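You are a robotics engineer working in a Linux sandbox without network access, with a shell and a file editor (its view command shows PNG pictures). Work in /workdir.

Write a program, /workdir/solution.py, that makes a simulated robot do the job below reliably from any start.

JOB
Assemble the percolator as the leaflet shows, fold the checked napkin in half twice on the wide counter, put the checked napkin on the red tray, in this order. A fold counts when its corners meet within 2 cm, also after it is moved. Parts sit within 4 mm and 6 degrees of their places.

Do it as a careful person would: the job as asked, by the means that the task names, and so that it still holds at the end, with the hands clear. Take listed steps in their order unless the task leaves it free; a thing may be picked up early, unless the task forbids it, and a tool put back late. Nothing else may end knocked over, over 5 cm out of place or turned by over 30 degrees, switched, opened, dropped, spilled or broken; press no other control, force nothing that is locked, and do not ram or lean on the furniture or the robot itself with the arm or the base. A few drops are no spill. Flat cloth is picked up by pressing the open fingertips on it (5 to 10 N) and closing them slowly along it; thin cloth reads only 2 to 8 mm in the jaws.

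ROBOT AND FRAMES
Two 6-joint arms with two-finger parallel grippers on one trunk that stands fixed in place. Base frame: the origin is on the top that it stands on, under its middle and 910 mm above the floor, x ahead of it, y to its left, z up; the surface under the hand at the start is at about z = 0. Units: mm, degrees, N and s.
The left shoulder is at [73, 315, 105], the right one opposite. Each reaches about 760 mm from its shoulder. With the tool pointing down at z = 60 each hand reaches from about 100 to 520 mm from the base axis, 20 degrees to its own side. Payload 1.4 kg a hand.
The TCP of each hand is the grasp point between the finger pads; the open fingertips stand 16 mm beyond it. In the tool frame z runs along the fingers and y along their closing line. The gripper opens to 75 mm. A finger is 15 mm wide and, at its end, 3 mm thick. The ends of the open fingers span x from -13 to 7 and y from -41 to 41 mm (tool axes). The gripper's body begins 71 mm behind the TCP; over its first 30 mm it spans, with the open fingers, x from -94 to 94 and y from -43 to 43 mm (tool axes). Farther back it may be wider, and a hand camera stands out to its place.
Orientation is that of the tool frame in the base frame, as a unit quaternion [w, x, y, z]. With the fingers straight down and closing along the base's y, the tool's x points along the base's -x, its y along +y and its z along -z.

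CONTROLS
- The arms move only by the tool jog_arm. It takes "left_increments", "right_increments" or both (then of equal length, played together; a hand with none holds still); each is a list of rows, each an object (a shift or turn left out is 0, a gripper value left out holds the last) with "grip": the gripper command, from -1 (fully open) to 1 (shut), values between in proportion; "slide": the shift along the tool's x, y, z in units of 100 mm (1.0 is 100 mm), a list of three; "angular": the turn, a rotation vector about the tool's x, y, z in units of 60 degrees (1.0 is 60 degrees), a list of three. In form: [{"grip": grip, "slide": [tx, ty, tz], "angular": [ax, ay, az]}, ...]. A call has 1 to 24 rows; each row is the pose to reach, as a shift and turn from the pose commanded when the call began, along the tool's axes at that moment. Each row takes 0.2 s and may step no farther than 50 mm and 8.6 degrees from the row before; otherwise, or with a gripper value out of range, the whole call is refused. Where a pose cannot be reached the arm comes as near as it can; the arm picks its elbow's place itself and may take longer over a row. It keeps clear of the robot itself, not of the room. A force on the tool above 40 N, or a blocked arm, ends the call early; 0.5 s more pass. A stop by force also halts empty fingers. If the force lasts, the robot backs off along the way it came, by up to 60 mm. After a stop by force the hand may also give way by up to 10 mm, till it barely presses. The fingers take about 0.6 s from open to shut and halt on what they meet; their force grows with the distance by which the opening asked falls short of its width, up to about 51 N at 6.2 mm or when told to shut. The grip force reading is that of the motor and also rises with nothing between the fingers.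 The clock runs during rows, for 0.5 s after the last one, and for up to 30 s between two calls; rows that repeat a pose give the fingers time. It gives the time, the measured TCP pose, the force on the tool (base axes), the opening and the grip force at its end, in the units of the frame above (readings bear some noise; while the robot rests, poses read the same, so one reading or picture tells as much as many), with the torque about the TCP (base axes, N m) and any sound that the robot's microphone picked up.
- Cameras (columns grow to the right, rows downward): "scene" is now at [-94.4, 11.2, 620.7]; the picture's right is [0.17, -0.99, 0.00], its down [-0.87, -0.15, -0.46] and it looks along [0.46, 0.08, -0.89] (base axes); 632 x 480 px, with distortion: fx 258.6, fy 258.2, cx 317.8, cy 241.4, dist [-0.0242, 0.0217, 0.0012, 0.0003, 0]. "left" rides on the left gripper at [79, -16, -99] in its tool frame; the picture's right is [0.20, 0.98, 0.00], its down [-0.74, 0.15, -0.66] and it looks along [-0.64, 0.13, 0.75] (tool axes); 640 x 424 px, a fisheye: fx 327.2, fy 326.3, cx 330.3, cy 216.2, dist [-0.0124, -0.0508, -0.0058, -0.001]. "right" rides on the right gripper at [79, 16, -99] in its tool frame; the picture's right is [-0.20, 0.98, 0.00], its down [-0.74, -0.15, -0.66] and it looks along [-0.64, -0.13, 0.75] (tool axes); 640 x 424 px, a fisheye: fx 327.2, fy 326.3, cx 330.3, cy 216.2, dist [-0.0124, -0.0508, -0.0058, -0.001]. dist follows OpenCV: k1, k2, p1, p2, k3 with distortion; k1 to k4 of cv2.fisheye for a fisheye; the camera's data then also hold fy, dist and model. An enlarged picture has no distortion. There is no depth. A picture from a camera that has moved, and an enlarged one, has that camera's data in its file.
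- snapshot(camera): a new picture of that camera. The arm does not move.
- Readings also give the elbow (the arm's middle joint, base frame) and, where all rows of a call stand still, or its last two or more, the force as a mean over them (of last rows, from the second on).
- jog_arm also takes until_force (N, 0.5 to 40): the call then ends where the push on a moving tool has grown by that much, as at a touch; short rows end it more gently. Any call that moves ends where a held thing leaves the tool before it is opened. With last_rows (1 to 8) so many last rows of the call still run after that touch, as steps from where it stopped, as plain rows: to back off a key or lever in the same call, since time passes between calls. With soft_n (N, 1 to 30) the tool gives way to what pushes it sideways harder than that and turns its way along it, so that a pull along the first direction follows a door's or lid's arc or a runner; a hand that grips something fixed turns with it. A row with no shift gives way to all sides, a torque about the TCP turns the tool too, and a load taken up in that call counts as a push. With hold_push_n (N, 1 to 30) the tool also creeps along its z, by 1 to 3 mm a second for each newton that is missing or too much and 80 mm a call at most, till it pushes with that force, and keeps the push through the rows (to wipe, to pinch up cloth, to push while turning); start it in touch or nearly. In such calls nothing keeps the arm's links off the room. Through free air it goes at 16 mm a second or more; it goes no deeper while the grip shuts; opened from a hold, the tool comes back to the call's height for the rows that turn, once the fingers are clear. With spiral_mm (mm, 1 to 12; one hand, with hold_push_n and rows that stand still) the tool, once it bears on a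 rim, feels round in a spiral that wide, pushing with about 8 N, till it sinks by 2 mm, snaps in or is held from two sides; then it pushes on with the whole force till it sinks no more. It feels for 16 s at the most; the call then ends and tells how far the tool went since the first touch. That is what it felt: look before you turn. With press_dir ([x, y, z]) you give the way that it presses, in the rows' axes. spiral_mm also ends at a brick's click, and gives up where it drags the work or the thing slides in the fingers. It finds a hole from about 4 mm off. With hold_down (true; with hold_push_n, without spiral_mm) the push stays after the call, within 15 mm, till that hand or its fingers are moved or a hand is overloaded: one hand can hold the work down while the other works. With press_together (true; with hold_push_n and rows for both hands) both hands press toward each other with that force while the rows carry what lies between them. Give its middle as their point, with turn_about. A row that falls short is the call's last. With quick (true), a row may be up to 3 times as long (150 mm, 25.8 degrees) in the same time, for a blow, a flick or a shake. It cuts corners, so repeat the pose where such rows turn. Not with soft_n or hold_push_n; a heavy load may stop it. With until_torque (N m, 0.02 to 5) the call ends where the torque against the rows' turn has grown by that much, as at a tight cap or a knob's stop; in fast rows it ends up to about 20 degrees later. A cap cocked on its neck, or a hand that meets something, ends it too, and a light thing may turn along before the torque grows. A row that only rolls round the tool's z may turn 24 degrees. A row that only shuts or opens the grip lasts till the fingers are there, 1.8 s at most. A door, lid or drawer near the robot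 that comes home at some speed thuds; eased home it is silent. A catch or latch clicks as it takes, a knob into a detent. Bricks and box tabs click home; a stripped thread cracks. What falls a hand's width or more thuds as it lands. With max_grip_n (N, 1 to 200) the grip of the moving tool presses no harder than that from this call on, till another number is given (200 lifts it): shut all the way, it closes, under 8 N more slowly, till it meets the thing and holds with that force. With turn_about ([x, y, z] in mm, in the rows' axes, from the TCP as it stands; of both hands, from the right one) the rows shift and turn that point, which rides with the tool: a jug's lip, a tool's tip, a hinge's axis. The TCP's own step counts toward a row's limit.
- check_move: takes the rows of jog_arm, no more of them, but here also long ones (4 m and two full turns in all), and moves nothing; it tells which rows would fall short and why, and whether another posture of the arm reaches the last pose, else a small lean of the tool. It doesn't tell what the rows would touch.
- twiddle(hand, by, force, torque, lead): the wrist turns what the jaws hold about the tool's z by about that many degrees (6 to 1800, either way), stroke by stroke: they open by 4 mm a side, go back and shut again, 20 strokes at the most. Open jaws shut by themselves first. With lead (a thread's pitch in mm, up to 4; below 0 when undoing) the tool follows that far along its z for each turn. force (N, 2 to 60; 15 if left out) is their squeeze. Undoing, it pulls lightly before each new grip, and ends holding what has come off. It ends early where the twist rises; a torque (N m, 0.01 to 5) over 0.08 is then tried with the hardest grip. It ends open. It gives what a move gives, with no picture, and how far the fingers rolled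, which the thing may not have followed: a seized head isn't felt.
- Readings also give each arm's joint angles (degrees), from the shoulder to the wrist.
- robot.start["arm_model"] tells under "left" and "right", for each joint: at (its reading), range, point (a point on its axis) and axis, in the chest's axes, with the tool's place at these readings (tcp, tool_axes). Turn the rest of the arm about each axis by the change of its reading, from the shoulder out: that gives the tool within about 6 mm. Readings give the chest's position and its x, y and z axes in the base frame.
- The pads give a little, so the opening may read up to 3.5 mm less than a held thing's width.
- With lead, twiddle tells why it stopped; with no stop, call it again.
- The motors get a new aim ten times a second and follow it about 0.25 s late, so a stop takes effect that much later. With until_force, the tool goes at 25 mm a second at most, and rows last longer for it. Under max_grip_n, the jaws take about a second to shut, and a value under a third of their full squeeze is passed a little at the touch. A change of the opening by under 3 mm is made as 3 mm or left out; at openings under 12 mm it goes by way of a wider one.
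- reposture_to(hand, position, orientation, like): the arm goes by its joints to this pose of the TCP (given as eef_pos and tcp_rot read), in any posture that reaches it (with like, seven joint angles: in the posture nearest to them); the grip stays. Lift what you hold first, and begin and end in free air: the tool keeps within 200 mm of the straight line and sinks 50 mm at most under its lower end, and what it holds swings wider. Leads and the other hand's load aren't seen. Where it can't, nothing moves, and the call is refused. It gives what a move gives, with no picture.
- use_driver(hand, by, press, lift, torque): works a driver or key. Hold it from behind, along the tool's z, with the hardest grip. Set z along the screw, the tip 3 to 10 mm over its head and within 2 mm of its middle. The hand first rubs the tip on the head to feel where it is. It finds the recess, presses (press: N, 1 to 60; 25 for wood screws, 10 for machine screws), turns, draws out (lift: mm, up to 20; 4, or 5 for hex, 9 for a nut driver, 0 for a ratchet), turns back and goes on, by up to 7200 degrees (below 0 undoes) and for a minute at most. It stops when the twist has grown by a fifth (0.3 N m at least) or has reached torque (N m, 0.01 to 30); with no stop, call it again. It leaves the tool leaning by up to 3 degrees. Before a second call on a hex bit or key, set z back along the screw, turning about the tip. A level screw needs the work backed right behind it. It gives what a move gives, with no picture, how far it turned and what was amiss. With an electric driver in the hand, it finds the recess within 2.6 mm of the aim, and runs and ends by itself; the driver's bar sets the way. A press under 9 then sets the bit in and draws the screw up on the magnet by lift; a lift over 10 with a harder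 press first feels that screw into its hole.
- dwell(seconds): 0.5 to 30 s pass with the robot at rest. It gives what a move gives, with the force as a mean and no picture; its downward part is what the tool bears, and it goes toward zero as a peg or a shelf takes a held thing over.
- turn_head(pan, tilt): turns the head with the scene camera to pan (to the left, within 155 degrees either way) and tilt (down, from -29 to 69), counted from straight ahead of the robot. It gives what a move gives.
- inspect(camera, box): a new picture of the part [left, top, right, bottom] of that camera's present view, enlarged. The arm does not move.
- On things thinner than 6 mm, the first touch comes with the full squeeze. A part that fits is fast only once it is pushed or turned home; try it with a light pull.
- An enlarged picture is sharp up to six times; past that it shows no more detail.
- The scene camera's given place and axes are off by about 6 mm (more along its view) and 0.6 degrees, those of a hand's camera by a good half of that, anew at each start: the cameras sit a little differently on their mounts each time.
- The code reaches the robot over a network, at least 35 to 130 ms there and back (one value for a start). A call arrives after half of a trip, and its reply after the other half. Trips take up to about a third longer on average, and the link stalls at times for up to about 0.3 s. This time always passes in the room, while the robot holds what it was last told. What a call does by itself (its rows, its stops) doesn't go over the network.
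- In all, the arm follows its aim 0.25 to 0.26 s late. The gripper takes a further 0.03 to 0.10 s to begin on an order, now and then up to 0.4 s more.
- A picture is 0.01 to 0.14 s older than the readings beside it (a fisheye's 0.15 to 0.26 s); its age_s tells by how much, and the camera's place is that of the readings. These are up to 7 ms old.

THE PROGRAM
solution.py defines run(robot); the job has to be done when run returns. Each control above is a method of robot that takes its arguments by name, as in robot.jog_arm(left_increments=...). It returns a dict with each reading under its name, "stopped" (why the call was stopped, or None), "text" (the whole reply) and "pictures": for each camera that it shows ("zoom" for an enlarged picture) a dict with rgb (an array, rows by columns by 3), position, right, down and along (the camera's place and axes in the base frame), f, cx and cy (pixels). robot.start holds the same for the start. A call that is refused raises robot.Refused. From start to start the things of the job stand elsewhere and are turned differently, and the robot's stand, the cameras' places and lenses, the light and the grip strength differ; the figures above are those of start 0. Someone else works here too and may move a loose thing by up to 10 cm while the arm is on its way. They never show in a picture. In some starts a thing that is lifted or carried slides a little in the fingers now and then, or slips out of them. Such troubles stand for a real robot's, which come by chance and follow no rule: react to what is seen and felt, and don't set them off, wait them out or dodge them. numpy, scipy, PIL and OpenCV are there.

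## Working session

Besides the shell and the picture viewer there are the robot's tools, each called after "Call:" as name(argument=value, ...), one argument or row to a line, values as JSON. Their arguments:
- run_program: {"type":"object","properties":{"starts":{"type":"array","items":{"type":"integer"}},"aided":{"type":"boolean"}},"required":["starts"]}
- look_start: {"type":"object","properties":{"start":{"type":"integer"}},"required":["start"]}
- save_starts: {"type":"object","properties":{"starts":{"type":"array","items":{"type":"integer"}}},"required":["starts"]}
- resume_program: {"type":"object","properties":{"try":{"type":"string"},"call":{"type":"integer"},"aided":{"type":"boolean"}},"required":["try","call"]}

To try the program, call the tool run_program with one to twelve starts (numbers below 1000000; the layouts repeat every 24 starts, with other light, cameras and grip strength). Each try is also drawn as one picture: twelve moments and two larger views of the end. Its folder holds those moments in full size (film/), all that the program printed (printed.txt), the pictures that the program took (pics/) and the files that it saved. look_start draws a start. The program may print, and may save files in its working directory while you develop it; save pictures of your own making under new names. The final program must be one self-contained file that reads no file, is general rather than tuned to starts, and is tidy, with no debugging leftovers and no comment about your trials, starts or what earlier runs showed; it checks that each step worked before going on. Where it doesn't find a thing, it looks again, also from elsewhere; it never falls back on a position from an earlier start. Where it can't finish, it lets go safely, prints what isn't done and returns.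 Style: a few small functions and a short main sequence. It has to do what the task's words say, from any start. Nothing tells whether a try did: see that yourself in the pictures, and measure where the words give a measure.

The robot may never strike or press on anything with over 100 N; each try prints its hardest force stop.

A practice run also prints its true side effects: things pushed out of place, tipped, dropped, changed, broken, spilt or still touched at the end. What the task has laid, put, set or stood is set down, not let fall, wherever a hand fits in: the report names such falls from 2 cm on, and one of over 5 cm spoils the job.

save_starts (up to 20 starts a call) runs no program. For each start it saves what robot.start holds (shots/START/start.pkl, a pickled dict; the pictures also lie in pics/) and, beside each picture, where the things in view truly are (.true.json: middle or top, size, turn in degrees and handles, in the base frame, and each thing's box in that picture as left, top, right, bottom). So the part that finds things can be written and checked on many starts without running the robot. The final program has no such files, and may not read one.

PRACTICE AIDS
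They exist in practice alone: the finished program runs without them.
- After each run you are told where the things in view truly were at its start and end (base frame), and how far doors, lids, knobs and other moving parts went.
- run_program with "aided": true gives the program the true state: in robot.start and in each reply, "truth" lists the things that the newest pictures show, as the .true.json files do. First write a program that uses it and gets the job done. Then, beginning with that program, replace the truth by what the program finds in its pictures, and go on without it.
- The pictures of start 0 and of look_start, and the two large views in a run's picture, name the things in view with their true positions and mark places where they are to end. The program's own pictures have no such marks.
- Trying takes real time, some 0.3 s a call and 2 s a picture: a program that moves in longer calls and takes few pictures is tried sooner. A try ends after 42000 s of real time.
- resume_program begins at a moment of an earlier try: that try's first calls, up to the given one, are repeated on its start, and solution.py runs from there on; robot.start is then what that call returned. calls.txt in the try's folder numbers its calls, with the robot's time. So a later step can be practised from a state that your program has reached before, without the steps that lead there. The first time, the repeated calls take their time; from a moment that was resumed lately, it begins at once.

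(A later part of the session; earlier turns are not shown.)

View /workdir/pics/m.png

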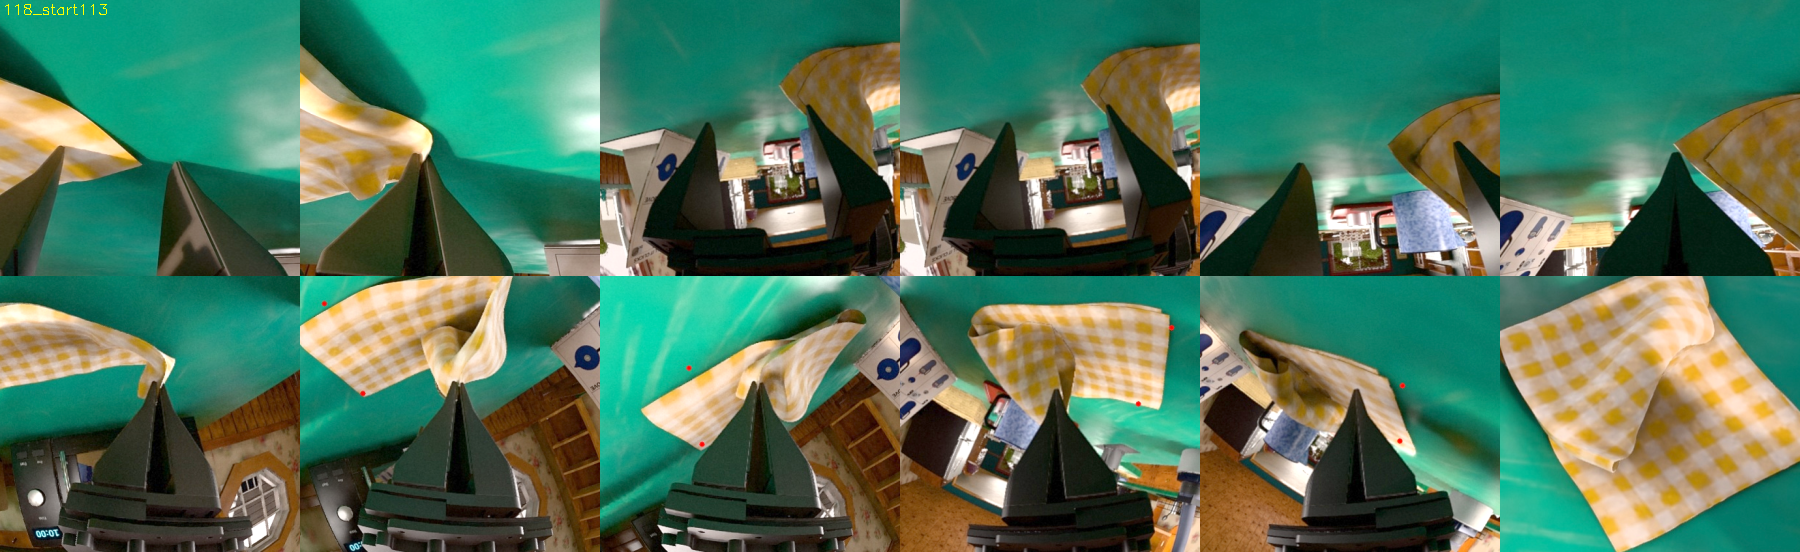

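```bash
cd /workdir && cat dev/src/a_geometry.py dev/src/b_robot.py
```

```text
"""Assemble the percolator, fold the checked napkin twice and lay it on the red tray."""
import os, pickle  # dbg
import re
from collections import namedtuple
from contextlib import suppress

import cv2
import numpy as np
from scipy.ndimage import grey_erosion, uniform_filter1d
from scipy.spatial.transform import Rotation

UP = np.array([0.0, 0.0, 1.0])
FLAT = np.array([1.0, 1.0, 0.0])


class Trouble(Exception):
    """A step went wrong in a way that may be worth another attempt."""


def attempt(step, *arguments, tries):
    """Do a step, beginning it anew after trouble."""
    for left in reversed(range(tries)):
        try:
            return step(*arguments)
        except Trouble as trouble:
            say('TROUBLE', step.__name__, trouble)  # dbg
            if not left:
                raise
            print(f'Trying again: {trouble}')


QUIET = [0]  # dbg
def say(*a):  # dbg
    with np.printoptions(precision=1, suppress=True, linewidth=200), open('asm.txt' if QUIET[0] else 'out.txt', 'a') as f:  # dbg
        print(' '.join(' '.join(f'{x:.2f}' if isinstance(x, (float, np.floating)) else str(x) for x in a).split()), file=f)  # dbg
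# ---------------------------------------------------------------- geometry

def rigid(R=np.eye(3), p=(0, 0, 0)):
    T = np.eye(4)
    T[:3, :3], T[:3, 3] = R, p
    return T


def inv(T):
    return rigid(T[:3, :3].T, -T[:3, :3].T @ T[:3, 3])


def apply(T, points):
    return np.asarray(points, float) @ T[:3, :3].T + T[:3, 3]


def rotvec(v):
    return Rotation.from_rotvec(v).as_matrix()


def turn_of(R):
    return Rotation.from_matrix(R).as_rotvec()


def about_z(degrees):
    return rotvec(UP * np.radians(degrees))


def norm(v):
    return np.linalg.norm(v, axis=-1)


def unit(v):
    return np.asarray(v, float) / np.linalg.norm(v)


def heading(v):
    return np.degrees(np.arctan2(v[1], v[0]))


def towards(degrees):
    return about_z(degrees)[:, 0]


def at_height(p, z):
    return np.array([p[0], p[1], z], float)


def shift(T, d):
    return rigid(T[:3, :3], T[:3, 3] + d)


def gap(A, B):
    """Shift and turn (base axes) that lead from pose A to pose B."""
    return np.r_[B[:3, 3] - A[:3, 3], turn_of(B[:3, :3] @ A[:3, :3].T)]


def nudge(T, d):
    return rigid(rotvec(d[3:]) @ T[:3, :3], T[:3, 3] + d[:3])


def line(A, B, step):
    d = gap(A, B)
    n = int(norm(d[:3]) / step) + 1
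    return [nudge(A, d * (i + 1) / n) for i in range(n)]


def circle(centre, radius, n=24):
    a = np.linspace(0, 2 * np.pi, n, endpoint=False)
    return np.asarray(centre, float) + radius * np.c_[np.cos(a), np.sin(a), 0 * a]


def lattice(*axes):
    return np.array(np.meshgrid(*axes, indexing='ij'), float).reshape(len(axes), -1).T


def plane(lo, hi, z, res):
    x, y = np.meshgrid(np.arange(lo[0], hi[0], res), np.arange(lo[1], hi[1], res), indexing='ij')
    return np.dstack([x, y, 0 * x + z])


TIP = np.array([-3.0, 0.0, 16.0])  # between the fingertips, in the tool frame


def tips_at(p, yaw, lean=0):
    """Tool pose with the fingertips at p, pointing down but leaning towards yaw."""
    R = Rotation.from_euler('ZY', [yaw, 180 - lean], degrees=True).as_matrix()
    return rigid(R, np.asarray(p, float) - R @ TIP)


def tilted(T, way, degrees):
    """The tool pose T, turned about its fingertips so that it points more that way."""
    R = rotvec(np.cross(way, UP) * np.radians(degrees)) @ T[:3, :3]
    return rigid(R, apply(T, TIP) - R @ TIP)


# ---------------------------------------------------------------- pictures

def sample(image, uv):
    """The image's values at the pixels uv; NaN outside it."""
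    uv = np.asarray(uv, np.float32)
    return cv2.remap(image, uv[..., 0], uv[..., 1], cv2.INTER_LINEAR,
                     borderMode=cv2.BORDER_CONSTANT, borderValue=(np.nan,) * 4)


def blur(image, sigma):
    return cv2.GaussianBlur(image.astype(np.float32), (0, 0), sigma)


class View:
    """A picture with its camera, and a mask of what is hidden by the hand or its load."""

    def __init__(self, picture):
        self.rgb = picture['rgb'].astype(np.float32)
        self.hidden = np.zeros(self.rgb.shape[:2], np.uint8)
        self.f = np.array([picture['f'], picture.get('fy', picture['f'])])
        self.centre = np.array([picture['cx'], picture['cy']])
        self.model, self.k = picture.get('model'), picture.get('dist')
        axes = np.array([picture['right'], picture['down'], picture['along']]).T
        self.pose = rigid(Rotation.from_matrix(axes).as_matrix(), picture['position'])

    @property
    def eye(self):
        return self.pose[:3, 3]

    def pixels(self, points):
        c, k = (np.asarray(points, float) - self.eye) @ self.pose[:3, :3], self.k
        if self.model == 'fisheye':
            r = np.hypot(c[..., 0], c[..., 1]) + 1e-9
            t = np.arctan2(r, c[..., 2])
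            xy = c[..., :2] * (t * np.polyval([*k[::-1], 1], np.minimum(t, 1.3) ** 2) / r)[..., None]
        else:
            xy = c[..., :2] / np.maximum(c[..., 2:], 1e-3)
            if self.model == 'radial':
                r2 = np.sum(xy * xy, -1, keepdims=True)
                p = np.array([k[3], k[2]])
                xy = xy * (np.polyval([k[4], k[1], k[0], 1], r2) + 2 * (xy @ p)[..., None]) + p * r2
        return xy * self.f + self.centre

    def box(self, points):
        """The part of the picture that holds these points."""
        uv, size = self.pixels(points), np.array(self.rgb.shape[1::-1])
        lo = np.clip(uv.min(0), 0, size - 60)
        return [int(u) for u in (*lo, *np.clip(uv.max(0), lo + 60, size))]

    def hide(self, points):
        hull = cv2.convexHull(np.clip(self.pixels(points), -3000, 3000).astype(np.int32))
        cv2.fillConvexPoly(self.hidden, hull, 1)

    def top_down(self, grid):
        """The colours at the points of a level grid; NaN where they aren't seen."""
        image = sample(np.where(self.hidden[..., None] > 0, np.float32('nan'), self.rgb), self.pixels(grid))
        d = grid - self.eye
        image[(-d[..., 2] < 0.25 * norm(d)) | (d @ self.pose[:3, 2] < 0.45 * norm(d))] = np.nan
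        return image


# ---------------------------------------------------------------- the robot

JOINTS = [0, 1, 3, 4, 5, 6]  # the joints that move
DRIFT = np.diag(np.r_[np.full(6, np.radians(0.15)), 2, 2, 2] ** 2)
FINGER = np.array([(x, y, z) for z, xs, ys in ((17.5, (7, -9), (-1, 3.5)), (-45, (8, -60), (-1.5, 20)))
                   for x in xs for y in ys])
FINGER_OUTLINES = [  # (y, z) of the open fingers' edges as the left camera sees them against the tool's plane x = 0
    np.array([(-53.9, -23.2), (-46.9, -4.7), (-44.4, 10.3), (-42.4, 23.3), (-40.9, 24.1),
              (-39.4, 23.3), (-36.7, 10.3), (-34.9, -4.7), (-33.7, -23.2)]),
    np.array([(27, -23.2), (30.7, -4.7), (35, 11.5), (41, 22.8), (43.2, 24.8),
              (44.7, 23.5), (46.7, 11.5), (49.7, -4.7), (57, -21.2)])]
HAND_BALLS = np.array([(-15, 22, -25, 24), (-15, -22, -25, 24), (-25, 30, -85, 30), (-25, -30, -85, 30),
                       (-44, 0, -125, 42), (30, 0, -120, 15), (80, 0, -114, 32)], float)


def read_pose(reply, side):
    w, x, y, z = reply[side + '_tcp_rot']
    return rigid(Rotation.from_quat([x, y, z, w]).as_matrix(), reply[side + '_eef_pos'])


class Arm:
    """One arm. Its true pose is the read one with joint offsets and a shift that are learnt from pictures."""

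    def __init__(self, rig, side):
        start = rig.robot.start
        model, chest = start['arm_model'][side], np.array(start['chest position'])
        self.rig, self.side, self.sign = rig, side, 1 if side == 'left' else -1
        self.zero, self.limits = np.radians(model['at'])[JOINTS], np.radians(model['range'])[JOINTS]
        self.points = np.array(model['point'])[JOINTS] + chest
        self.axes = np.array([unit(model['axis'][j]) for j in JOINTS])
        self.tool = rigid(Rotation.from_matrix(np.array(model['tool_axes']).T).as_matrix(), model['tcp'] + chest)
        self.base = self.points[0] * FLAT
        self.log = []  # dbg
        self.lens = View(start['pictures'][side])
        self.camera = inv(read_pose(start, side)) @ self.lens.pose
        self.offsets, self.bias, self.mount = np.zeros(6), np.zeros(3), np.zeros(3)
        self.cov = np.diag(np.r_[np.radians([1.5, 2, 2, 4, 3, 4]), 8, 8, 3] ** 2)

    def chain(self, q):
        """The tool's pose, its Jacobian and the joints' places at the angles q."""
        T, axes, points = np.eye(4), [], []
        for axis, point, angle in zip(self.axes, self.points, q - self.zero):
            axes.append(T[:3, :3] @ axis)
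            points.append(apply(T, point))
            R = rotvec(axis * angle)
            T = T @ rigid(R, point - R @ point)
        T = T @ self.tool
        return T, np.c_[np.cross(axes, T[:3, 3] - points), axes].T, np.array(points)

    def invert(self, T, q):
        weight = np.array([1, 1, 1, 200, 200, 200])
        for _ in range(40):
            now, J, _ = self.chain(q)
            e, J = gap(now, T) * weight, J * weight[:, None]
            if np.abs(e).max() < 0.05:
                break
            dq = np.linalg.solve(J.T @ J + 25 * np.eye(6), J.T @ e)
            q = q + dq * min(1, 0.4 / np.abs(dq).max())
        return q, np.abs(e).max() < 0.5

    def solve(self, T):
        """The joint readings for the true pose T, and the degrees they have to spare."""
        q, found = self.invert(shift(T, -self.bias), np.radians([self.bearing(T[:3, 3]), 25, 80, 70, 90, 0]))
        q = q - self.offsets
        return q, np.degrees(min(*(q - self.limits[:, 0]), *(self.limits[:, 1] - q))) if found else -99

    def update(self, reply):
        self.read, self.width = read_pose(reply, self.side), reply[self.side + '_width']
        self.moment = np.array(reply[self.side + '_moment'])
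        self.q = self.invert(self.read, np.radians(reply[self.side + '_joint angles'])[JOINTS])[0]

    @property
    def pose(self):
        return shift(self.chain(self.q + self.offsets)[0], self.bias)

    @property
    def tip(self):
        return apply(self.pose, TIP)

    def bearing(self, p):
        return heading(p - self.base)

    def raised(self, T, z):
        """The pose T with its tips at the height z, leaning outward by as much more as the joints need."""
        p = at_height(apply(T, TIP), z)
        for angle in np.arange(0, 90, 2):
            pose = tilted(shift(T, p - apply(T, TIP)), towards(self.bearing(p)), angle)
            if self.solve(pose)[1] > 3:
                return pose
        raise Trouble(f'the {self.side} hand cannot reach {np.round(p)}')

    def swing(self, goal):
        """A path to the goal that curves round the arm's base."""
        ends = [(self.bearing(T[:3, 3]), norm((T[:3, 3] - self.base)[:2]), T[2, 3]) for T in (self.pose, goal)]
        first, last = (about_z(-end[0]) @ T[:3, :3] for end, T in zip(ends, (self.pose, goal)))
        turn = turn_of(last @ first.T)
        return [rigid(about_z(a) @ rotvec(turn * i / 4) @ first, self.base + r * towards(a) + UP * z)
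                for i, (a, r, z) in enumerate(np.linspace(*ends, 5))][1:]

    def clearance(self, T, posts=()):
        """The room (mm) between the hand at T and its own arm or the posts (place, radius, top), and the hand as balls."""
        q, spare = self.solve(T)
        shoulder, elbow, *wrist = self.chain(q)[2][1:5]
        balls, radii = np.vstack([apply(T, HAND_BALLS[:, :3]), wrist]), np.r_[HAND_BALLS[:, 3], 45, 42]
        link = elbow - shoulder
        along = np.clip((balls - shoulder) @ link / (link @ link), 0, 1)
        room = [norm(balls - shoulder - along[:, None] * link) - 36, np.r_[999, 999, balls[2:, 2]]]
        for place, radius, top in (*posts, (self.base, 58, 150)):
            room.append(np.hypot(np.maximum(norm((balls - place)[:, :2]) - radius, 0), np.maximum(balls[:, 2] - top, 0)))
        return min(np.min(room - radii), 3 * spare) if spare > 2 else spare - 100, np.c_[balls, radii]

    def sensitivity(self, p):
        """How the place and turn of the hand at the point p depend on the offsets and the shift."""
        T, J, _ = self.chain(self.q + self.offsets)
        J[:3] += np.cross(J[3:].T, p - T[:3, 3]).T
        return np.c_[J, np.eye(6, 3)]

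    def learn(self, p, error, sigma):
        """Kalman update with the seen error of the hand's place and turn at the point p."""
        H, cov = self.sensitivity(p), self.cov + DRIFT
        gain = cov @ H.T @ np.linalg.inv(H @ cov @ H.T + np.diag(sigma) ** 2)
        step = gain @ error
        self.offsets, self.bias, self.cov = self.offsets + step[:6], self.bias + step[6:], cov - gain @ H @ cov

    def learn_height(self, p, z, sigma):
        self.learn(p, [0, 0, z - p[2], 0, 0, 0], [99, 99, sigma, 1, 1, 1])

    def look(self, points=None):
        """A picture of the hand's camera, enlarged on the points if there are any."""
        robot = self.rig.robot
        self.lens.pose = self.pose @ shift(self.camera, self.mount)
        if points is None:
            view = View(robot.snapshot(camera=self.side)['pictures'][self.side])
        else:
            view = View(robot.inspect(camera=self.side, box=self.lens.box(points))['pictures']['zoom'])
        view.pose = self.pose @ shift(inv(self.read) @ view.pose, self.mount)
        for sign in (-1, 1):
            view.hide(apply(self.pose, (FINGER + [0, self.width / 2, 0]) * [1, sign, 1]))
        return view

    def find_mount(self):
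        """Work out where the camera sits from where it shows the fully open fingers."""
        view, mirror = self.look(), np.array([1, self.sign, 1])
        grid = np.roll(plane((-75, -45), (75, 40), 0, 0.25), 1, -1) * mirror
        image = np.sqrt(np.nan_to_num(sample(view.rgb, view.pixels(apply(self.pose, grid)))))
        gy, gz = np.gradient(cv2.GaussianBlur(image, (0, 0), 1.5), axis=(0, 1))
        eye, rows, values = apply(inv(self.pose), view.eye), [], []
        for outline in FINGER_OUTLINES:
            score = 0
            for a, b in zip(outline, outline[1:]):
                t = unit(b - a)
                edge = np.sqrt(norm(gy * t[1] - gz * t[0])) - 0.5 * np.sqrt(norm(gy * t[0] + gz * t[1]))
                for i, j in np.round((np.linspace(a, b, 10)[1:-1] + [75, 45]) * 4).astype(int):
                    score = score + edge[i - 48:i + 49, j - 48:j + 49]
            seen = np.array(np.unravel_index(cv2.GaussianBlur(score, (0, 0), 1).argmax(), score.shape)) / 4 - 12
            ray = unit(np.r_[0, outline[4] + seen] * mirror - eye)
            rows.append(np.eye(3) - np.outer(ray, ray))
            values.append(rows[-1] @ (np.r_[0, outline[4]] * mirror - eye))
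        A, b = np.vstack(rows), np.concatenate(values)
        move = np.linalg.solve(A.T @ A + 0.0025 * np.eye(3), A.T @ b)
        say('mount', self.side, move, np.abs(A @ move - b).max())  # dbg
        if np.abs(A @ move - b).max() > 0.8:
            return False
        self.mount = self.mount + move
        return True


class Rig:
    """Both arms and the scene camera."""

    def __init__(self, robot):
        self.robot, self.clicked, self.on_cloth = robot, False, False
        self.arms = self.left, self.right = Arm(self, 'left'), Arm(self, 'right')
        self.lens = View(robot.start['pictures']['scene'])
        for arm in self.arms:
            arm.update(robot.start)

    def jog(self, rows, **options):
        """Play the rows, and tell whether all of them ran. Cloth that springs off the pads merely ends the call."""
        try:
            reply = self.robot.jog_arm(**{arm.side + '_increments': r for arm, r in rows.items()}, **options)
        except self.robot.Refused as refusal:
            say('REFUSED', str(refusal)[:200])  # dbg
            raise Trouble(str(refusal))
        for arm in self.arms:
            arm.update(reply)
        self.clicked |= bool(re.search('^heard.*(snap|click)', reply['text'], re.MULTILINE))
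        notes = [l[:230] for l in reply['text'].split('\n') if 'reach' in l or 'leant' in l or l.startswith('heard')]  # dbg
        if reply['stopped'] or notes: say('NOTE', str(reply['stopped'])[:130], notes)  # dbg
        if reply['stopped'] and not (self.on_cloth and 'left the tool' in reply['stopped']):
            raise Trouble(reply['stopped'])
        return not reply['stopped']

    def go(self, paths, step=40, turn=8, width=None, **options):
        """Lead the arms together through their true poses, by at most `step` mm and `turn` degrees a row."""
        arms = list(paths)
        origin = now = [arm.read for arm in arms]
        rows, stages = [], list(zip(*(path if isinstance(path, list) else [path] for path in paths.values())))
        for goals in stages:
            gaps = np.array([gap(T, arm.chain(arm.solve(goal)[0])[0]) for arm, T, goal in zip(arms, now, goals)])
            n = int(max(*norm(gaps[:, :3]) / step, *np.degrees(norm(gaps[:, 3:])) / turn)) + 1
            rows += [[nudge(T, d * (i + 1) / n) for T, d in zip(now, gaps)] for i in range(n)]
            now = rows[-1]
        while rows:
            batch = {arm: [jog_row(inv(origin[k]) @ row[k], width) for row in rows[:24]] for k, arm in enumerate(arms)}
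            if self.jog(batch, **options):
                origin, rows = rows[:24][-1], rows[24:]
            else:
                passed = np.argmin([norm(gap(arms[0].pose, goals[0])) for goals in stages])
                return self.go(dict(zip(arms, map(list, zip(*stages[passed:])))), step, turn, width, **options)

    def settle(self, goals, tolerance=1.5, **options):
        """Go to the goals, and make up for what the soft joints fall short by."""
        self.go(goals, **options)
        for _ in range(2):
            short = {arm: T for arm, T in goals.items()
                     if norm(gap(arm.pose, T) * [1, 1, 1, 100, 100, 100]) > tolerance}
            if short:
                self.go(short)

    def jaws(self, arm, *widths):
        self.jog({arm: [jog_row(np.eye(4), width) for width in widths]})

    def push(self, arm, force, rows, **options):
        """Press straight down with that force for so many rows."""
        self.jog({arm: [jog_row(np.eye(4), None)] * rows}, hold_push_n=force, press_dir=downward(arm), **options)

    def level(self, arms, force):
        """Rock the open, pressing hands till the fingertips of each bear about alike."""
        for arm in list(arms) * 8:
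            axis = unit(np.cross(arm.pose[:3, 1], UP))
            excess = arm.moment @ axis / max(force * arm.width / 2000, 0.2)
            if abs(excess) > 0.4:
                arm.log.append(round(100 * arm.moment @ axis))  # dbg
                goal = tilted(arm.pose, np.cross(UP, axis), np.clip(excess * abs(excess), -0.6, 0.6))
                self.jog({arm: [jog_row(inv(arm.pose) @ goal, None)] * 2},
                         hold_push_n=force, press_dir=downward(arm), hold_down=True)

    def touch(self, arm, z, force=3, rows=5, **options):
        """Lower the fingertips on to a surface at the height z, and learn the hand's height from it."""
        self.push(arm, force, rows, **options)
        corners = apply(arm.pose, lattice((-8, 6), (-arm.width / 2, arm.width / 2), [16]))
        say('  touch', arm.side, corners[:, 2].min() - z)  # dbg
        arm.learn_height(corners[corners[:, 2].argmin()], z, 0.3)

    def rise(self, arm, z):
        """Take the hand straight up to the height z, leaning it as far as that needs."""
        if arm.tip[2] < z:
            self.go({arm: [arm.raised(arm.pose, h) for h in np.linspace(arm.tip[2], z, 4)[1:]]}, step=25)

    def park(self):
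        """Hold the hands high, out of the scene camera's way."""
        goals = {arm: tips_at(arm.base + [280, 0, 375], 0, 70) for arm in self.arms}
        self.go({arm: arm.swing(T) for arm, T in goals.items() if norm(gap(arm.pose, T)[:3]) > 30}, step=45)

    def scene(self, xs, ys, zs=(0,)):
        """An enlarged picture of the scene camera that holds this region."""
        return View(self.robot.inspect(camera='scene', box=self.lens.box(lattice(xs, ys, zs)))['pictures']['zoom'])


def downward(*arms):
    """The way down in the tools' axes."""
    return unit(-sum(arm.pose[2, :3] for arm in arms)).tolist()


def jog_row(T, width):
    row = {'slide': (T[:3, 3] / 100).tolist(), 'angular': (np.degrees(turn_of(T[:3, :3])) / 60).tolist()}
    if width is not None:
        row['grip'] = float(1 - 2 * width / 75)
    return row
```

```bash
cd /workdir && cat dev/src/e_cloth_vision.py dev/src/g_delivery.py dev/src/z_main.py dev/m_lib.py dev/m_k26.py dev/build.py; cat lg2.sh
```

```text
# ---------------------------------------------------------------- seeing the napkin

Layers = namedtuple('Layers', 'grid cloth counter checks')


def disk(radius):
    return cv2.getStructuringElement(cv2.MORPH_ELLIPSE, (2 * round(radius) + 1,) * 2)


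def layers(view, grid):
    """On a level grid: where the checked cloth shows, where the green counter does, and the checks' contrast."""
    res = grid[1, 0, 0] - grid[0, 0, 0]
    image = view.top_down(grid)
    seen = np.isfinite(image).all(-1)
    r, g, b = np.moveaxis(np.nan_to_num(image) + 4, -1, 0)
    counter, yellow = (r < 0.7 * g) & (b < 1.1 * g) & seen, (g - b) / (g + b)
    dots = (yellow > 0.2) & (r > 0.9 * g) & (r < 1.7 * g) & (g > 50) & seen
    level = blur(g * dots, 20 / res) / (blur(dots, 20 / res) + 1e-6)
    cloth = (cv2.dilate(dots.astype(np.uint8), disk(12 / res)) > 0) & ~counter & (g > 0.7 * level) & seen
    share = blur(cloth, 12 / res) + 1e-6
    checks = (yellow - blur(yellow * cloth, 12 / res) / share) * cloth
    return Layers(grid, cloth, counter, checks / np.sqrt(blur(checks ** 2, 12 / res) / share + 1e-3))


COUNTER = plane((90, -480), (640, 90), 1, 2)


def overview(rig, grid):
    """The layers as the scene camera shows them, with the hands out of its way."""
    rig.park()
    view = rig.scene(grid[[0, -1], 0, 0], grid[0, [0, -1], 1])
    cv2.imwrite(f's{rig.robot.n:03d}_look.jpg', cv2.resize(view.rgb[..., ::-1].astype(np.uint8), (632, 480)))  # dbg
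    return layers(view, grid)


def calibrate(arm, reference, sigma=0.5):
    """Match the hand camera's picture of the napkin to the scene camera's, and learn the arm's errors from it."""
    view, move = arm.look(), np.zeros(6)
    start, H = view.pose, arm.sensitivity(view.eye)
    prior = np.linalg.inv(H @ (arm.cov + DRIFT) @ H.T + np.diag([1, 1, 1, .005, .005, .005]) ** 2)
    for scale in np.repeat((7, 4, 2, 1), 5):
        seen, rays = layers(view, reference.grid), reference.grid - view.eye
        known, both = (seen.cloth | seen.counter) & (reference.cloth | reference.counter), seen.cloth & reference.cloth
        terms = [(3 * seen.cloth, 3 * reference.cloth, known), (seen.checks, reference.checks, both)]
        A, b = prior.copy(), -prior @ move
        for mine, theirs, mask in terms[:2 if scale <= 2 else 1]:
            mine, theirs = (blur(image * mask, scale) / (blur(mask, scale) + 1e-3) for image in (mine, theirs))
            (gx, gy), error, d = np.array(np.gradient((mine + theirs) / 2, 2))[:, mask], (mine - theirs)[mask], rays[mask]
            slope = np.c_[gx, gy, -(gx * d[:, 0] + gy * d[:, 1]) / d[:, 2]]
            J = np.c_[slope, np.cross(d, slope)]
            weighted = J.T * 0.5 / scale ** 2 / ((norm(d) / 200) ** 2 + 0.5) / (1 + (error / 0.7) ** 2)
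            A, b = A + weighted @ J, b + weighted @ error
        move = move + np.linalg.solve(A, b)
        view.pose = nudge(start, move)
    match = np.corrcoef(seen.checks[both], reference.checks[both])[0, 1] if both.sum() > 200 else 0
    fits = match > 0.65 or match > 0.25 and np.mean((seen.cloth == reference.cloth)[known]) > 0.9
    if not fits or match < .6: say('cal', arm.side[0], (move * [1, 1, 1, 57, 57, 57]).round(), match, np.mean((seen.cloth == reference.cloth)[known]))  # dbg
    if fits:
        arm.learn(start[:3, 3], move, np.array([1, 1, 1, .01, .01, .01]) * sigma)
    return fits


def warm_up(rig):
    """Learn the left arm's errors from two looks at the napkin."""
    arm = rig.left
    for hand in rig.arms:
        rig.rise(hand, 200)
    reference = overview(rig, COUNTER)
    poses = [tips_at(p, arm.bearing(p) + roll, 10) for p, roll in (([300, -60, 0], 15), ([330, -20, 0], -15))]
    rig.go({arm: arm.swing(arm.raised(poses[0], 260))}, width=75)
    for T in poses:
        rig.go({arm: arm.raised(T, 170)})
        if not arm.mount.any():
            arm.find_mount()
        calibrate(arm, reference)
    rig.rise(arm, 250)


def silhouette(seen):
    """The points on the rim of the largest piece of cloth."""
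    mask = cv2.morphologyEx(seen.cloth.astype(np.uint8), cv2.MORPH_OPEN, disk(1))
    rims = cv2.findContours(mask, cv2.RETR_EXTERNAL, cv2.CHAIN_APPROX_NONE)[0]
    rim = max(rims, key=cv2.contourArea, default=[])
    if len(rim) < 150:
        raise Trouble('the napkin is not in sight')
    return seen.grid[rim[:, 0, 1], rim[:, 0, 0]] * FLAT


def outermost(rim, way):
    """The corner of the rim that points that way."""
    reach = rim @ way
    return rim[reach > reach.max() - 2].mean(0) + 2 * way


def corners_of(rim):
    """The near left, near right, far right and far left corner of a roughly oblong rim."""
    box = np.c_[cv2.boxPoints(cv2.minAreaRect(rim[:, :2].astype(np.float32))), np.zeros(4)]
    yaw = (heading(box[1] - box[0]) + 45) % 90 - 45
    return np.array([outermost(rim, towards(yaw + angle)) for angle in (135, 225, 315, 45)])


def corner_seen(arm, near, way, within):
    """Where the hand's camera shows the corner that was seen near that place."""
    corner = outermost(silhouette(layers(arm.look(), plane(near - 70, near + 70, 1, 0.5))), way)
    if norm(corner - near) > within:
        raise Trouble('the napkin is not where it was seen')
    return corner


MAST = np.array([40.0, 0.0, 0.0])


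def obstacles(rig):
    """Posts (place, radius, top) that stand for the pot, its knob, handle and spout, the mast and the microwave."""
    pot, view = find_pot(rig, LID)
    ways = circle([0, 0, 0], 1, 72)
    ring = view.top_down(np.array([pot + r * ways + UP * z for r, z in ((55, 100), (65, 100), (75, 95), (75, 80))])) + 4
    black = (ring.max(-1) < 0.6 * np.nanmedian(ring.max(-1))) & (ring[..., 0] > 0.5 * ring[..., 1])
    handle = ways[np.argmax(black.mean(0) + 0.2 * ways @ unit(pot - view.eye))]
    grid = plane((200, -700), (600, -350), 0, 2)
    red, green, _ = np.moveaxis(np.nan_to_num(rig.scene((200, 600), (-700, -350)).top_down(grid)), -1, 0)
    level = np.log(blur(np.maximum(green - red, 0), 1) + 8)
    front = grid[0, 3 + np.clip(level[:, 6:] - level[:, :-6], 0, 1).mean(0).argmax(), 1]
    return [(pot, 44, 118), (pot, 10, 150), (pot + 65 * handle, 15, 110), (pot - 50 * handle, 10, 118),
            (MAST, 30, 600), (np.array([330, front + 45 - 5000, 0]), 5000, 300)]


# ---------------------------------------------------------------- the way to the tray

HALF = 90  # half the side of the twice folded napkin
POSES = np.stack(np.meshgrid(np.arange(100, 500, 10), np.arange(-300, 300, 10), np.arange(-30, 140, 6), indexing='ij'), -1)
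STEPS = lattice(*[(-1, 0, 1)] * 3).astype(int)


def tightness(room):
    return 1 + (np.maximum(25 - room, 0) / 8) ** 2


def pull_cost(poses, tray, posts, base):
    """How bad it is to pull the napkin straight ahead from these poses on to the tray."""
    angle, places = np.radians(poses[..., 2]), poses * FLAT
    ways = np.stack([np.cos(angle), np.sin(angle), 0 * angle], -1)
    ahead, aside = np.sum((tray[:3, 3] - places) * ways, -1), np.cross(ways, tray[:3, 3] - places)[..., 2]
    rooms = [oblong_room(poses + ways * ahead[..., None] * f, (HALF, HALF), posts) for f in np.linspace(0, 1, 10)]
    cramped = np.maximum(195 - norm(places + ways * HALF / 2 - base), 0) + np.maximum(15 - off_tray(tray, places + ways * (HALF + 20)), 0)
    return 2 * np.abs(ahead) / 10 * np.mean(tightness(np.array(rooms)), 0) + (aside / 8) ** 2 + cramped + 1e3 * ((ahead < 0) | (poses[..., 2] > 100))


def plan_lane(pose, tray, posts, base):
    """The poses (x, y, heading) through which the napkin slides to where it is best pulled on to the tray."""
    square = lattice(*[np.linspace(-TRAY_HALF, TRAY_HALF, 9)] * 2, [0])
    rim = [(p, -10, 0) for p in apply(tray, square[np.abs(square).max(1) == TRAY_HALF])]
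    costs, stop = tightness(oblong_room(POSES, (HALF, HALF), posts + rim)), pull_cost(POSES, tray, posts, base)
    to_go, lengths = stop, 0.5 * norm(STEPS)
    for _ in range(90):
        to_go = np.minimum(stop, costs + grey_erosion(to_go, structure=-lengths.reshape(3, 3, 3), mode='nearest'))
    index, path = np.unravel_index(norm(POSES - pose).argmin(), stop.shape), [pose]
    while to_go[index] < stop[index] - 4 * (len(path) == 1):
        options = np.clip(index + STEPS, 0, np.array(stop.shape) - 1)
        index = tuple(options[np.argmin(to_go[tuple(options.T)] + lengths)])
        path.append(POSES[index])
    return uniform_filter1d(np.array(path + path[-1:] * 2, float), 5, axis=0, mode='nearest') if path[1:] else []


class Delivery:
    """Takes the folded napkin to the tray. It stays lying all the way, as its layers would slip if it hung."""

    def __init__(self, napkin):
        self.rig, self.napkin = napkin.rig, napkin
        self.heading, self.tray = 0, None  # the way that the second crease faces

    def look(self, near):
        """Find the napkin, and which of its sides is the second crease."""
        self.napkin.look(near)
        self.heading += (heading(self.napkin.forward) - self.heading + 45) % 90 - 45

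    def stage(self):
        """Slide the napkin round the pot, crease first, till it lies before the tray."""
        rig, napkin = self.rig, self.napkin
        posts = napkin.barriers
        for _ in range(10):
            pose = at_height(napkin.middle, self.heading)
            path = plan_lane(pose, self.tray, posts, rig.left.base)
            if len(path) < 5:
                return
            arm = rig.right if pose[1] < -120 else rig.left
            reach = np.maximum(norm((path - pose) * FLAT) / 170, (path[:, 1] + 170) / 100 * (arm is rig.right))
            path = path[np.maximum.accumulate(reach) < 1]
            say('lane', pose.round(), path[-1].round(), oblong_room(path, (HALF, HALF), posts).min())  # dbg
            napkin.slide(arm, napkin.middle, [motion(napkin.middle, (step - pose) * FLAT, step[2] - pose[2]) for step in path])
            self.heading += 0.85 * (path[-1, 2] - pose[2])
            self.look(path[-1] * FLAT)
        raise Trouble('the napkin does not get to the tray')

    def pull(self):
        """Pin the napkin behind its crease, roll the crease up against that finger, and draw it over the tray's rim."""
        rig, napkin, arm, way = self.rig, self.napkin, self.rig.left, towards(self.heading)
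        pin = napkin.edge(napkin.middle, way) - way * 42
        move = (self.tray[:3, 3] - napkin.middle) * FLAT
        napkin.approach(arm, pin + way * OPENING / 2, self.heading + np.array([-90, 90]),
                        [rigid(p=way * d + UP * 35) for d in (-30, 50, 130)], OPENING)
        close(arm, 'g')  # dbg
        rows = [jog_row(inv(arm.pose) @ shift(arm.pose, way * (max(width, 8) - OPENING) / 2), width)
                for width in (*range(OPENING, 12, -4), 0, 0, 0)]
        try:
            rig.jog({arm: rows}, hold_push_n=PRESS, press_dir=downward(arm))
        except Trouble:
            rig.jaws(arm, 0, 0)
        say('rolled', arm.width); close(arm, 'g')  # dbg
        if arm.width > 1:
            held = arm.pose
            rig.go({arm: shift(held, UP * 40)}, step=10)
            moves = [way * (move @ way) * f for f in (0.1, 0.3, 0.5, 0.7)] + [move]
            rig.go({arm: [arm.raised(shift(held, d), 35) for d in moves]}, step=8)
            rig.go({arm: arm.raised(shift(held, move), TRAY_FLOOR + 10)}, step=8)
            shot(rig, 'x'); close(arm, 'g')  # dbg
        rig.jaws(arm, 20, 40, 60)
        rig.rise(arm, 200)
        self.look(self.tray[:3, 3] * FLAT)

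    def tidy(self):
        """Slide the napkin clear of the tray's rim."""
        napkin = self.napkin
        for _ in range(3):
            say('tidy', off_tray(self.tray, napkin.rim).max())  # dbg
            if off_tray(self.tray, napkin.rim).max() < -12:
                return
            move = (self.tray[:3, 3] - napkin.middle) * FLAT
            angle = (heading(self.tray[:3, 0]) - self.heading + 45) % 90 - 45
            napkin.slide(self.rig.left, at_height(napkin.middle, TRAY_FLOOR),
                         [motion(napkin.middle, move * f, angle * f) for f in np.linspace(0.2, 1, 5)])
            self.look(self.tray[:3, 3] * FLAT)

    def run(self):
        self.look(self.napkin.middle)
        self.tray = find_tray(self.rig.scene((110, 620), (90, 640), (0, 20)))
        self.stage()
        self.pull()
        self.tidy()


# ---------------------------------------------------------------- the job

def run(robot):
    robot = Log(robot)  # dbg
    rig = Rig(robot)
    napkin = Napkin(rig)
    folding = Folding(napkin)
    try:
        warm_up(rig)
        Assembly(rig).run()
        keep(rig)  # dbg
        napkin.look()
        napkin.posts = obstacles(rig)
        rig.on_cloth = True
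        folding.fold((16, 16), 0, 50, 26)
        napkin.look()
        folding.turn()
        keep(rig)  # dbg
        folding.fold((42, 26), 10, 50, 26)
        napkin.look()
        keep(rig)  # dbg
        Delivery(napkin).run()
    except Trouble as trouble:
        QUIET[0] = 0; say('FAILED', trouble)
def nap(rig):
    t = [t for t in rig.robot.truth if t['name'] == 'checked napkin']
    return (np.array(t[0]['own_corners']), {k: v for k, v in t[0].items() if k not in ('name', 'own_corners', 'box')}) if t else (None, None)
def start_no(): return int(os.getcwd().split('start')[-1].split('_')[0])
def variant(): return start_no() // 24
def shot(rig, tag, full=False):
    v = rig.scene((110, 600), (-460, 60)); C, t = nap(rig)
    if tag != 'x': cv2.imwrite(f's{rig.robot.n:03d}_{tag}.jpg', cv2.resize(v.rgb[..., ::-1].astype(np.uint8), (632, 480)))
    if C is not None and tag == 'look': say(tag, str(C.astype(int).tolist()).replace(' ', ''), norm(C - np.roll(C, -1, 0)).round(), norm(C[:2] - C[2:]).round(), 'z', t['top_z'], '#', rig.robot.n)
    return v
def hand(arm, tag):
    cv2.imwrite(f's{arm.rig.robot.n:03d}_{tag}.jpg', arm.look().rgb[..., ::-1].astype(np.uint8))
def keep(rig, *more):
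    pickle.dump(([(a.offsets, a.bias, a.mount, a.cov) for a in rig.arms], dict(rig.robot.start)), open(f'/workdir/dev/cal_{start_no()}.pkl', 'wb'))
    if more: pickle.dump(more[1:], open(f'/workdir/dev/{more[0]}_{start_no()}.pkl', 'wb'))
def resume(robot):
    cal, start = pickle.load(open(f'/workdir/dev/cal_{start_no()}.pkl', 'rb')); log = Log(robot); now = log.start; log.start = start; rig = Rig(log)
    for a, c in zip(rig.arms, cal): a.offsets, a.bias, a.mount, a.cov = c; a.update(now)
    return rig
def close(arm, tag):
    v = arm.look(apply(arm.pose, lattice((-30, 50), (-60, 60), (-10, 20)))); cv2.imwrite(f's{arm.rig.robot.n:03d}_{tag}.jpg', cv2.resize(v.rgb[..., ::-1].astype(np.uint8), (632, 480)))
def run_no(): return int(os.path.basename(os.getcwd().split('_start')[0]))
def report(N):
    C, t = nap(N.rig)
    if C is None: say('look', N.middle[:2].round(), N.sides.round(), '#', N.rig.robot.n); return
    D = norm(C[:, None] - C); f = N.forward; rel = (C - C.mean(0)) @ np.c_[f, np.cross(UP, f)]
    say('look', N.middle[:2].round(), round(heading(f)), N.sides.round(), 'gaps', *[round(d) for d in D[np.triu_indices(4, 1)] if d < 200], str(rel.round().astype(int).tolist()).replace(' ', '') if D.max() < 200 else str(np.round((C[np.argsort(C[:, 2])[::-1]][[0]] * 0 + C[[2, 3] if D[1, 2] < 200 else [1, 3]] - C[[1, 0] if D[1, 2] < 200 else [0, 2]]) @ np.c_[f, np.cross(UP, f)]).astype(int).tolist()).replace(' ', '') * int(np.sort(D[0])[1] < 200), 'z', round(t['top_z']), '#', N.rig.robot.n)
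    return C
def setup(robot):
    global LID
    rig = Rig(Log(robot)); warm_up(rig); napkin = Napkin(rig); napkin.look()
    LID, keepit = POT, LID; napkin.posts = obstacles(rig); LID = keepit
    return rig, napkin
def quiet(f, *a):
    QUIET[0] = 1
    try: return f(*a)
    finally: QUIET[0] = 0
def tent(N):
    rig = N.rig; [hand(a, 't') for a in rig.arms]; C = nap(rig)[0]
    if C is None or N.C is None: return
    second = N.sides[1] < 250; pairs = [(rig.right, 3, 2), (rig.right, 0, 1)] if second else [(rig.right, 1, 2), (rig.left, 0, 3)]
    say('tent', *[f'{norm(C[j] - a.tip):.0f}-{norm(C[i] - a.tip):.0f}' for a, i, j in pairs], 'z', *[round(a.tip[2]) for a in rig.arms], '#', rig.robot.n)
def laid(N):
    rig = N.rig; close(rig.right, 'q'); C = nap(rig)[0]
    if C is not None and N.sides[1] < 250: say('laid', C.mean(0)[:2].round(), str((C - C.mean(0))[:, :2].round().astype(int).tolist()).replace(' ', ''), *[a.tip.round() for a in rig.arms])
def hung(N):
    rig = N.rig
    if N.sides[1] > 250: return
    hand(rig.right, 'h'); C = nap(rig)[0]
    if C is not None: say('hung', str((C - rig.right.tip).round().astype(int).tolist()).replace(' ', ''), round(rig.left.tip[2]))
def posts(rig):
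    global LID
    if start_no() in (3, 29, 42): return obstacles(rig)
    LID, keepit = POT, LID; p = obstacles(rig); LID = keepit; return p

def rel(N, tag, *pts):
    rig = N.rig; C = nap(rig)[0]
    if C is None or N.C is None: return
    f = N.forward; M = np.c_[-f, np.cross(UP, f), UP]
    say(tag, str(((C[[0, 3, 1, 2]] - N.C[0]) @ M).round().astype(int).tolist()).replace(' ', ''), *[((p - N.corners[2]) @ M).round().astype(int) for p in pts], '#', rig.robot.n)
FIRST = {}
def lengths(N, lying, f):
    rig = N.rig; m = np.mean(list(lying.values()), 0) + f * 85; v = rig.scene(m[0] + np.array([-130, 130]), m[1] + np.array([-150, 150]))
    cv2.imwrite(f's{rig.robot.n:03d}_l.jpg', cv2.resize(v.rgb[..., ::-1].astype(np.uint8), (632, 480)))
    N.rim = silhouette(layers(v, plane(m - 150, m + 150, 1, 1))); left = np.cross(UP, f)
    say('len', *[round((N.edge(m + left * a.sign * 50, f) - p) @ f) for a, p in lying.items()], round((N.edge(m, f) - N.edge(m, -f)) @ f))
LOG = []

def ints(v): return str(np.round(v).astype(int).tolist()).replace(' ', '')
def mapped(N): return nap(N.rig)[0] + (FIRST['right'] - N.C[0]) * FLAT
def in_tool(N):
    FIRST['tool'] = apply(inv(N.rig.right.pose), mapped(N)[[0, 3]]); return FIRST['tool']
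def track(N, lying):
    rig = N.rig
    for arm in rig.arms:
        v = arm.look(); im = np.ascontiguousarray(v.rgb[..., ::-1].astype(np.uint8))
        for p in lying.values(): cv2.circle(im, tuple(int(u) for u in v.pixels(p)), 4, (0, 0, 255), -1)
        cv2.imwrite(f's{rig.robot.n:03d}_{arm.side[0].upper()}.jpg', im)
    if rig.robot.truth:
        C = mapped(N); d = lying[rig.left] - lying[rig.right]
        say('trk', round(rig.right.tip[2]), 'hand', ints(apply(rig.right.pose, FIRST['tool'][0]) - C[0]), 'corner', ints((lying[rig.right] - C[2])[:2]), 'w', round(norm(d)), round(heading(d) - 90))
def run(robot):
    if robot.start['t'] > 1: rig = resume(robot); napkin = Napkin(rig); quiet(napkin.look); napkin.posts = posts(rig)
    else: rig, napkin = setup(robot)
    rig.on_cloth = True; F = Folding(napkin)
    def pic(tag): m = napkin.middle; cv2.imwrite(f's999_{tag}.jpg', cv2.resize(rig.scene(m[0] + np.array([-130, 130]), m[1] + np.array([-150, 150])).rgb[..., ::-1].astype(np.uint8), (632, 480)))
    try:
        if napkin.sides.min() > 250: F.first_fold(); napkin.look()
        if napkin.sides.max() > 250: F.second_fold(); napkin.look(); pic('z')
        keep(rig)
    except Trouble as t: say('FAILED', t)
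import sys,glob,re
final='--final' in sys.argv; extra=[a for a in sys.argv[1:] if a.endswith('.py')]
files=sorted(glob.glob('/workdir/dev/src/[a-y]_*.py'))+([] if final else ['/workdir/dev/m_lib.py'])+(extra or ['/workdir/dev/src/z_main.py'])
s=''.join(open(f).read() for f in files)
if final: s=''.join(l for l in s.splitlines(True) if not l.rstrip().endswith('# dbg'))
open('/workdir/solution.py','w').write(s); compile(s,'solution.py','exec'); print(len(s.splitlines()),'lines')

import dis,builtins,types
g={}; exec(compile(s,'solution.py','exec'),g)
def walk(c):
    for i in dis.get_instructions(c):
        if i.opname=='LOAD_GLOBAL' and i.argval not in g and not hasattr(builtins,i.argval): print('UNDEFINED',i.argval,c.co_name); globals()['bad']=1
    for k in c.co_consts:
        if isinstance(k,types.CodeType): walk(k)
bad=0; walk(compile(s,'solution.py','exec')); sys.exit(bad)
#!/bin/bash
V='^mount|left the tool|^approach|^touch|^lane|^slid|gaps z|^level|^pinch|^cal'"$X" ./lg.sh "$@" | sed -E 's/\.([] ])/\1/g; s/\[ /[/g'
```

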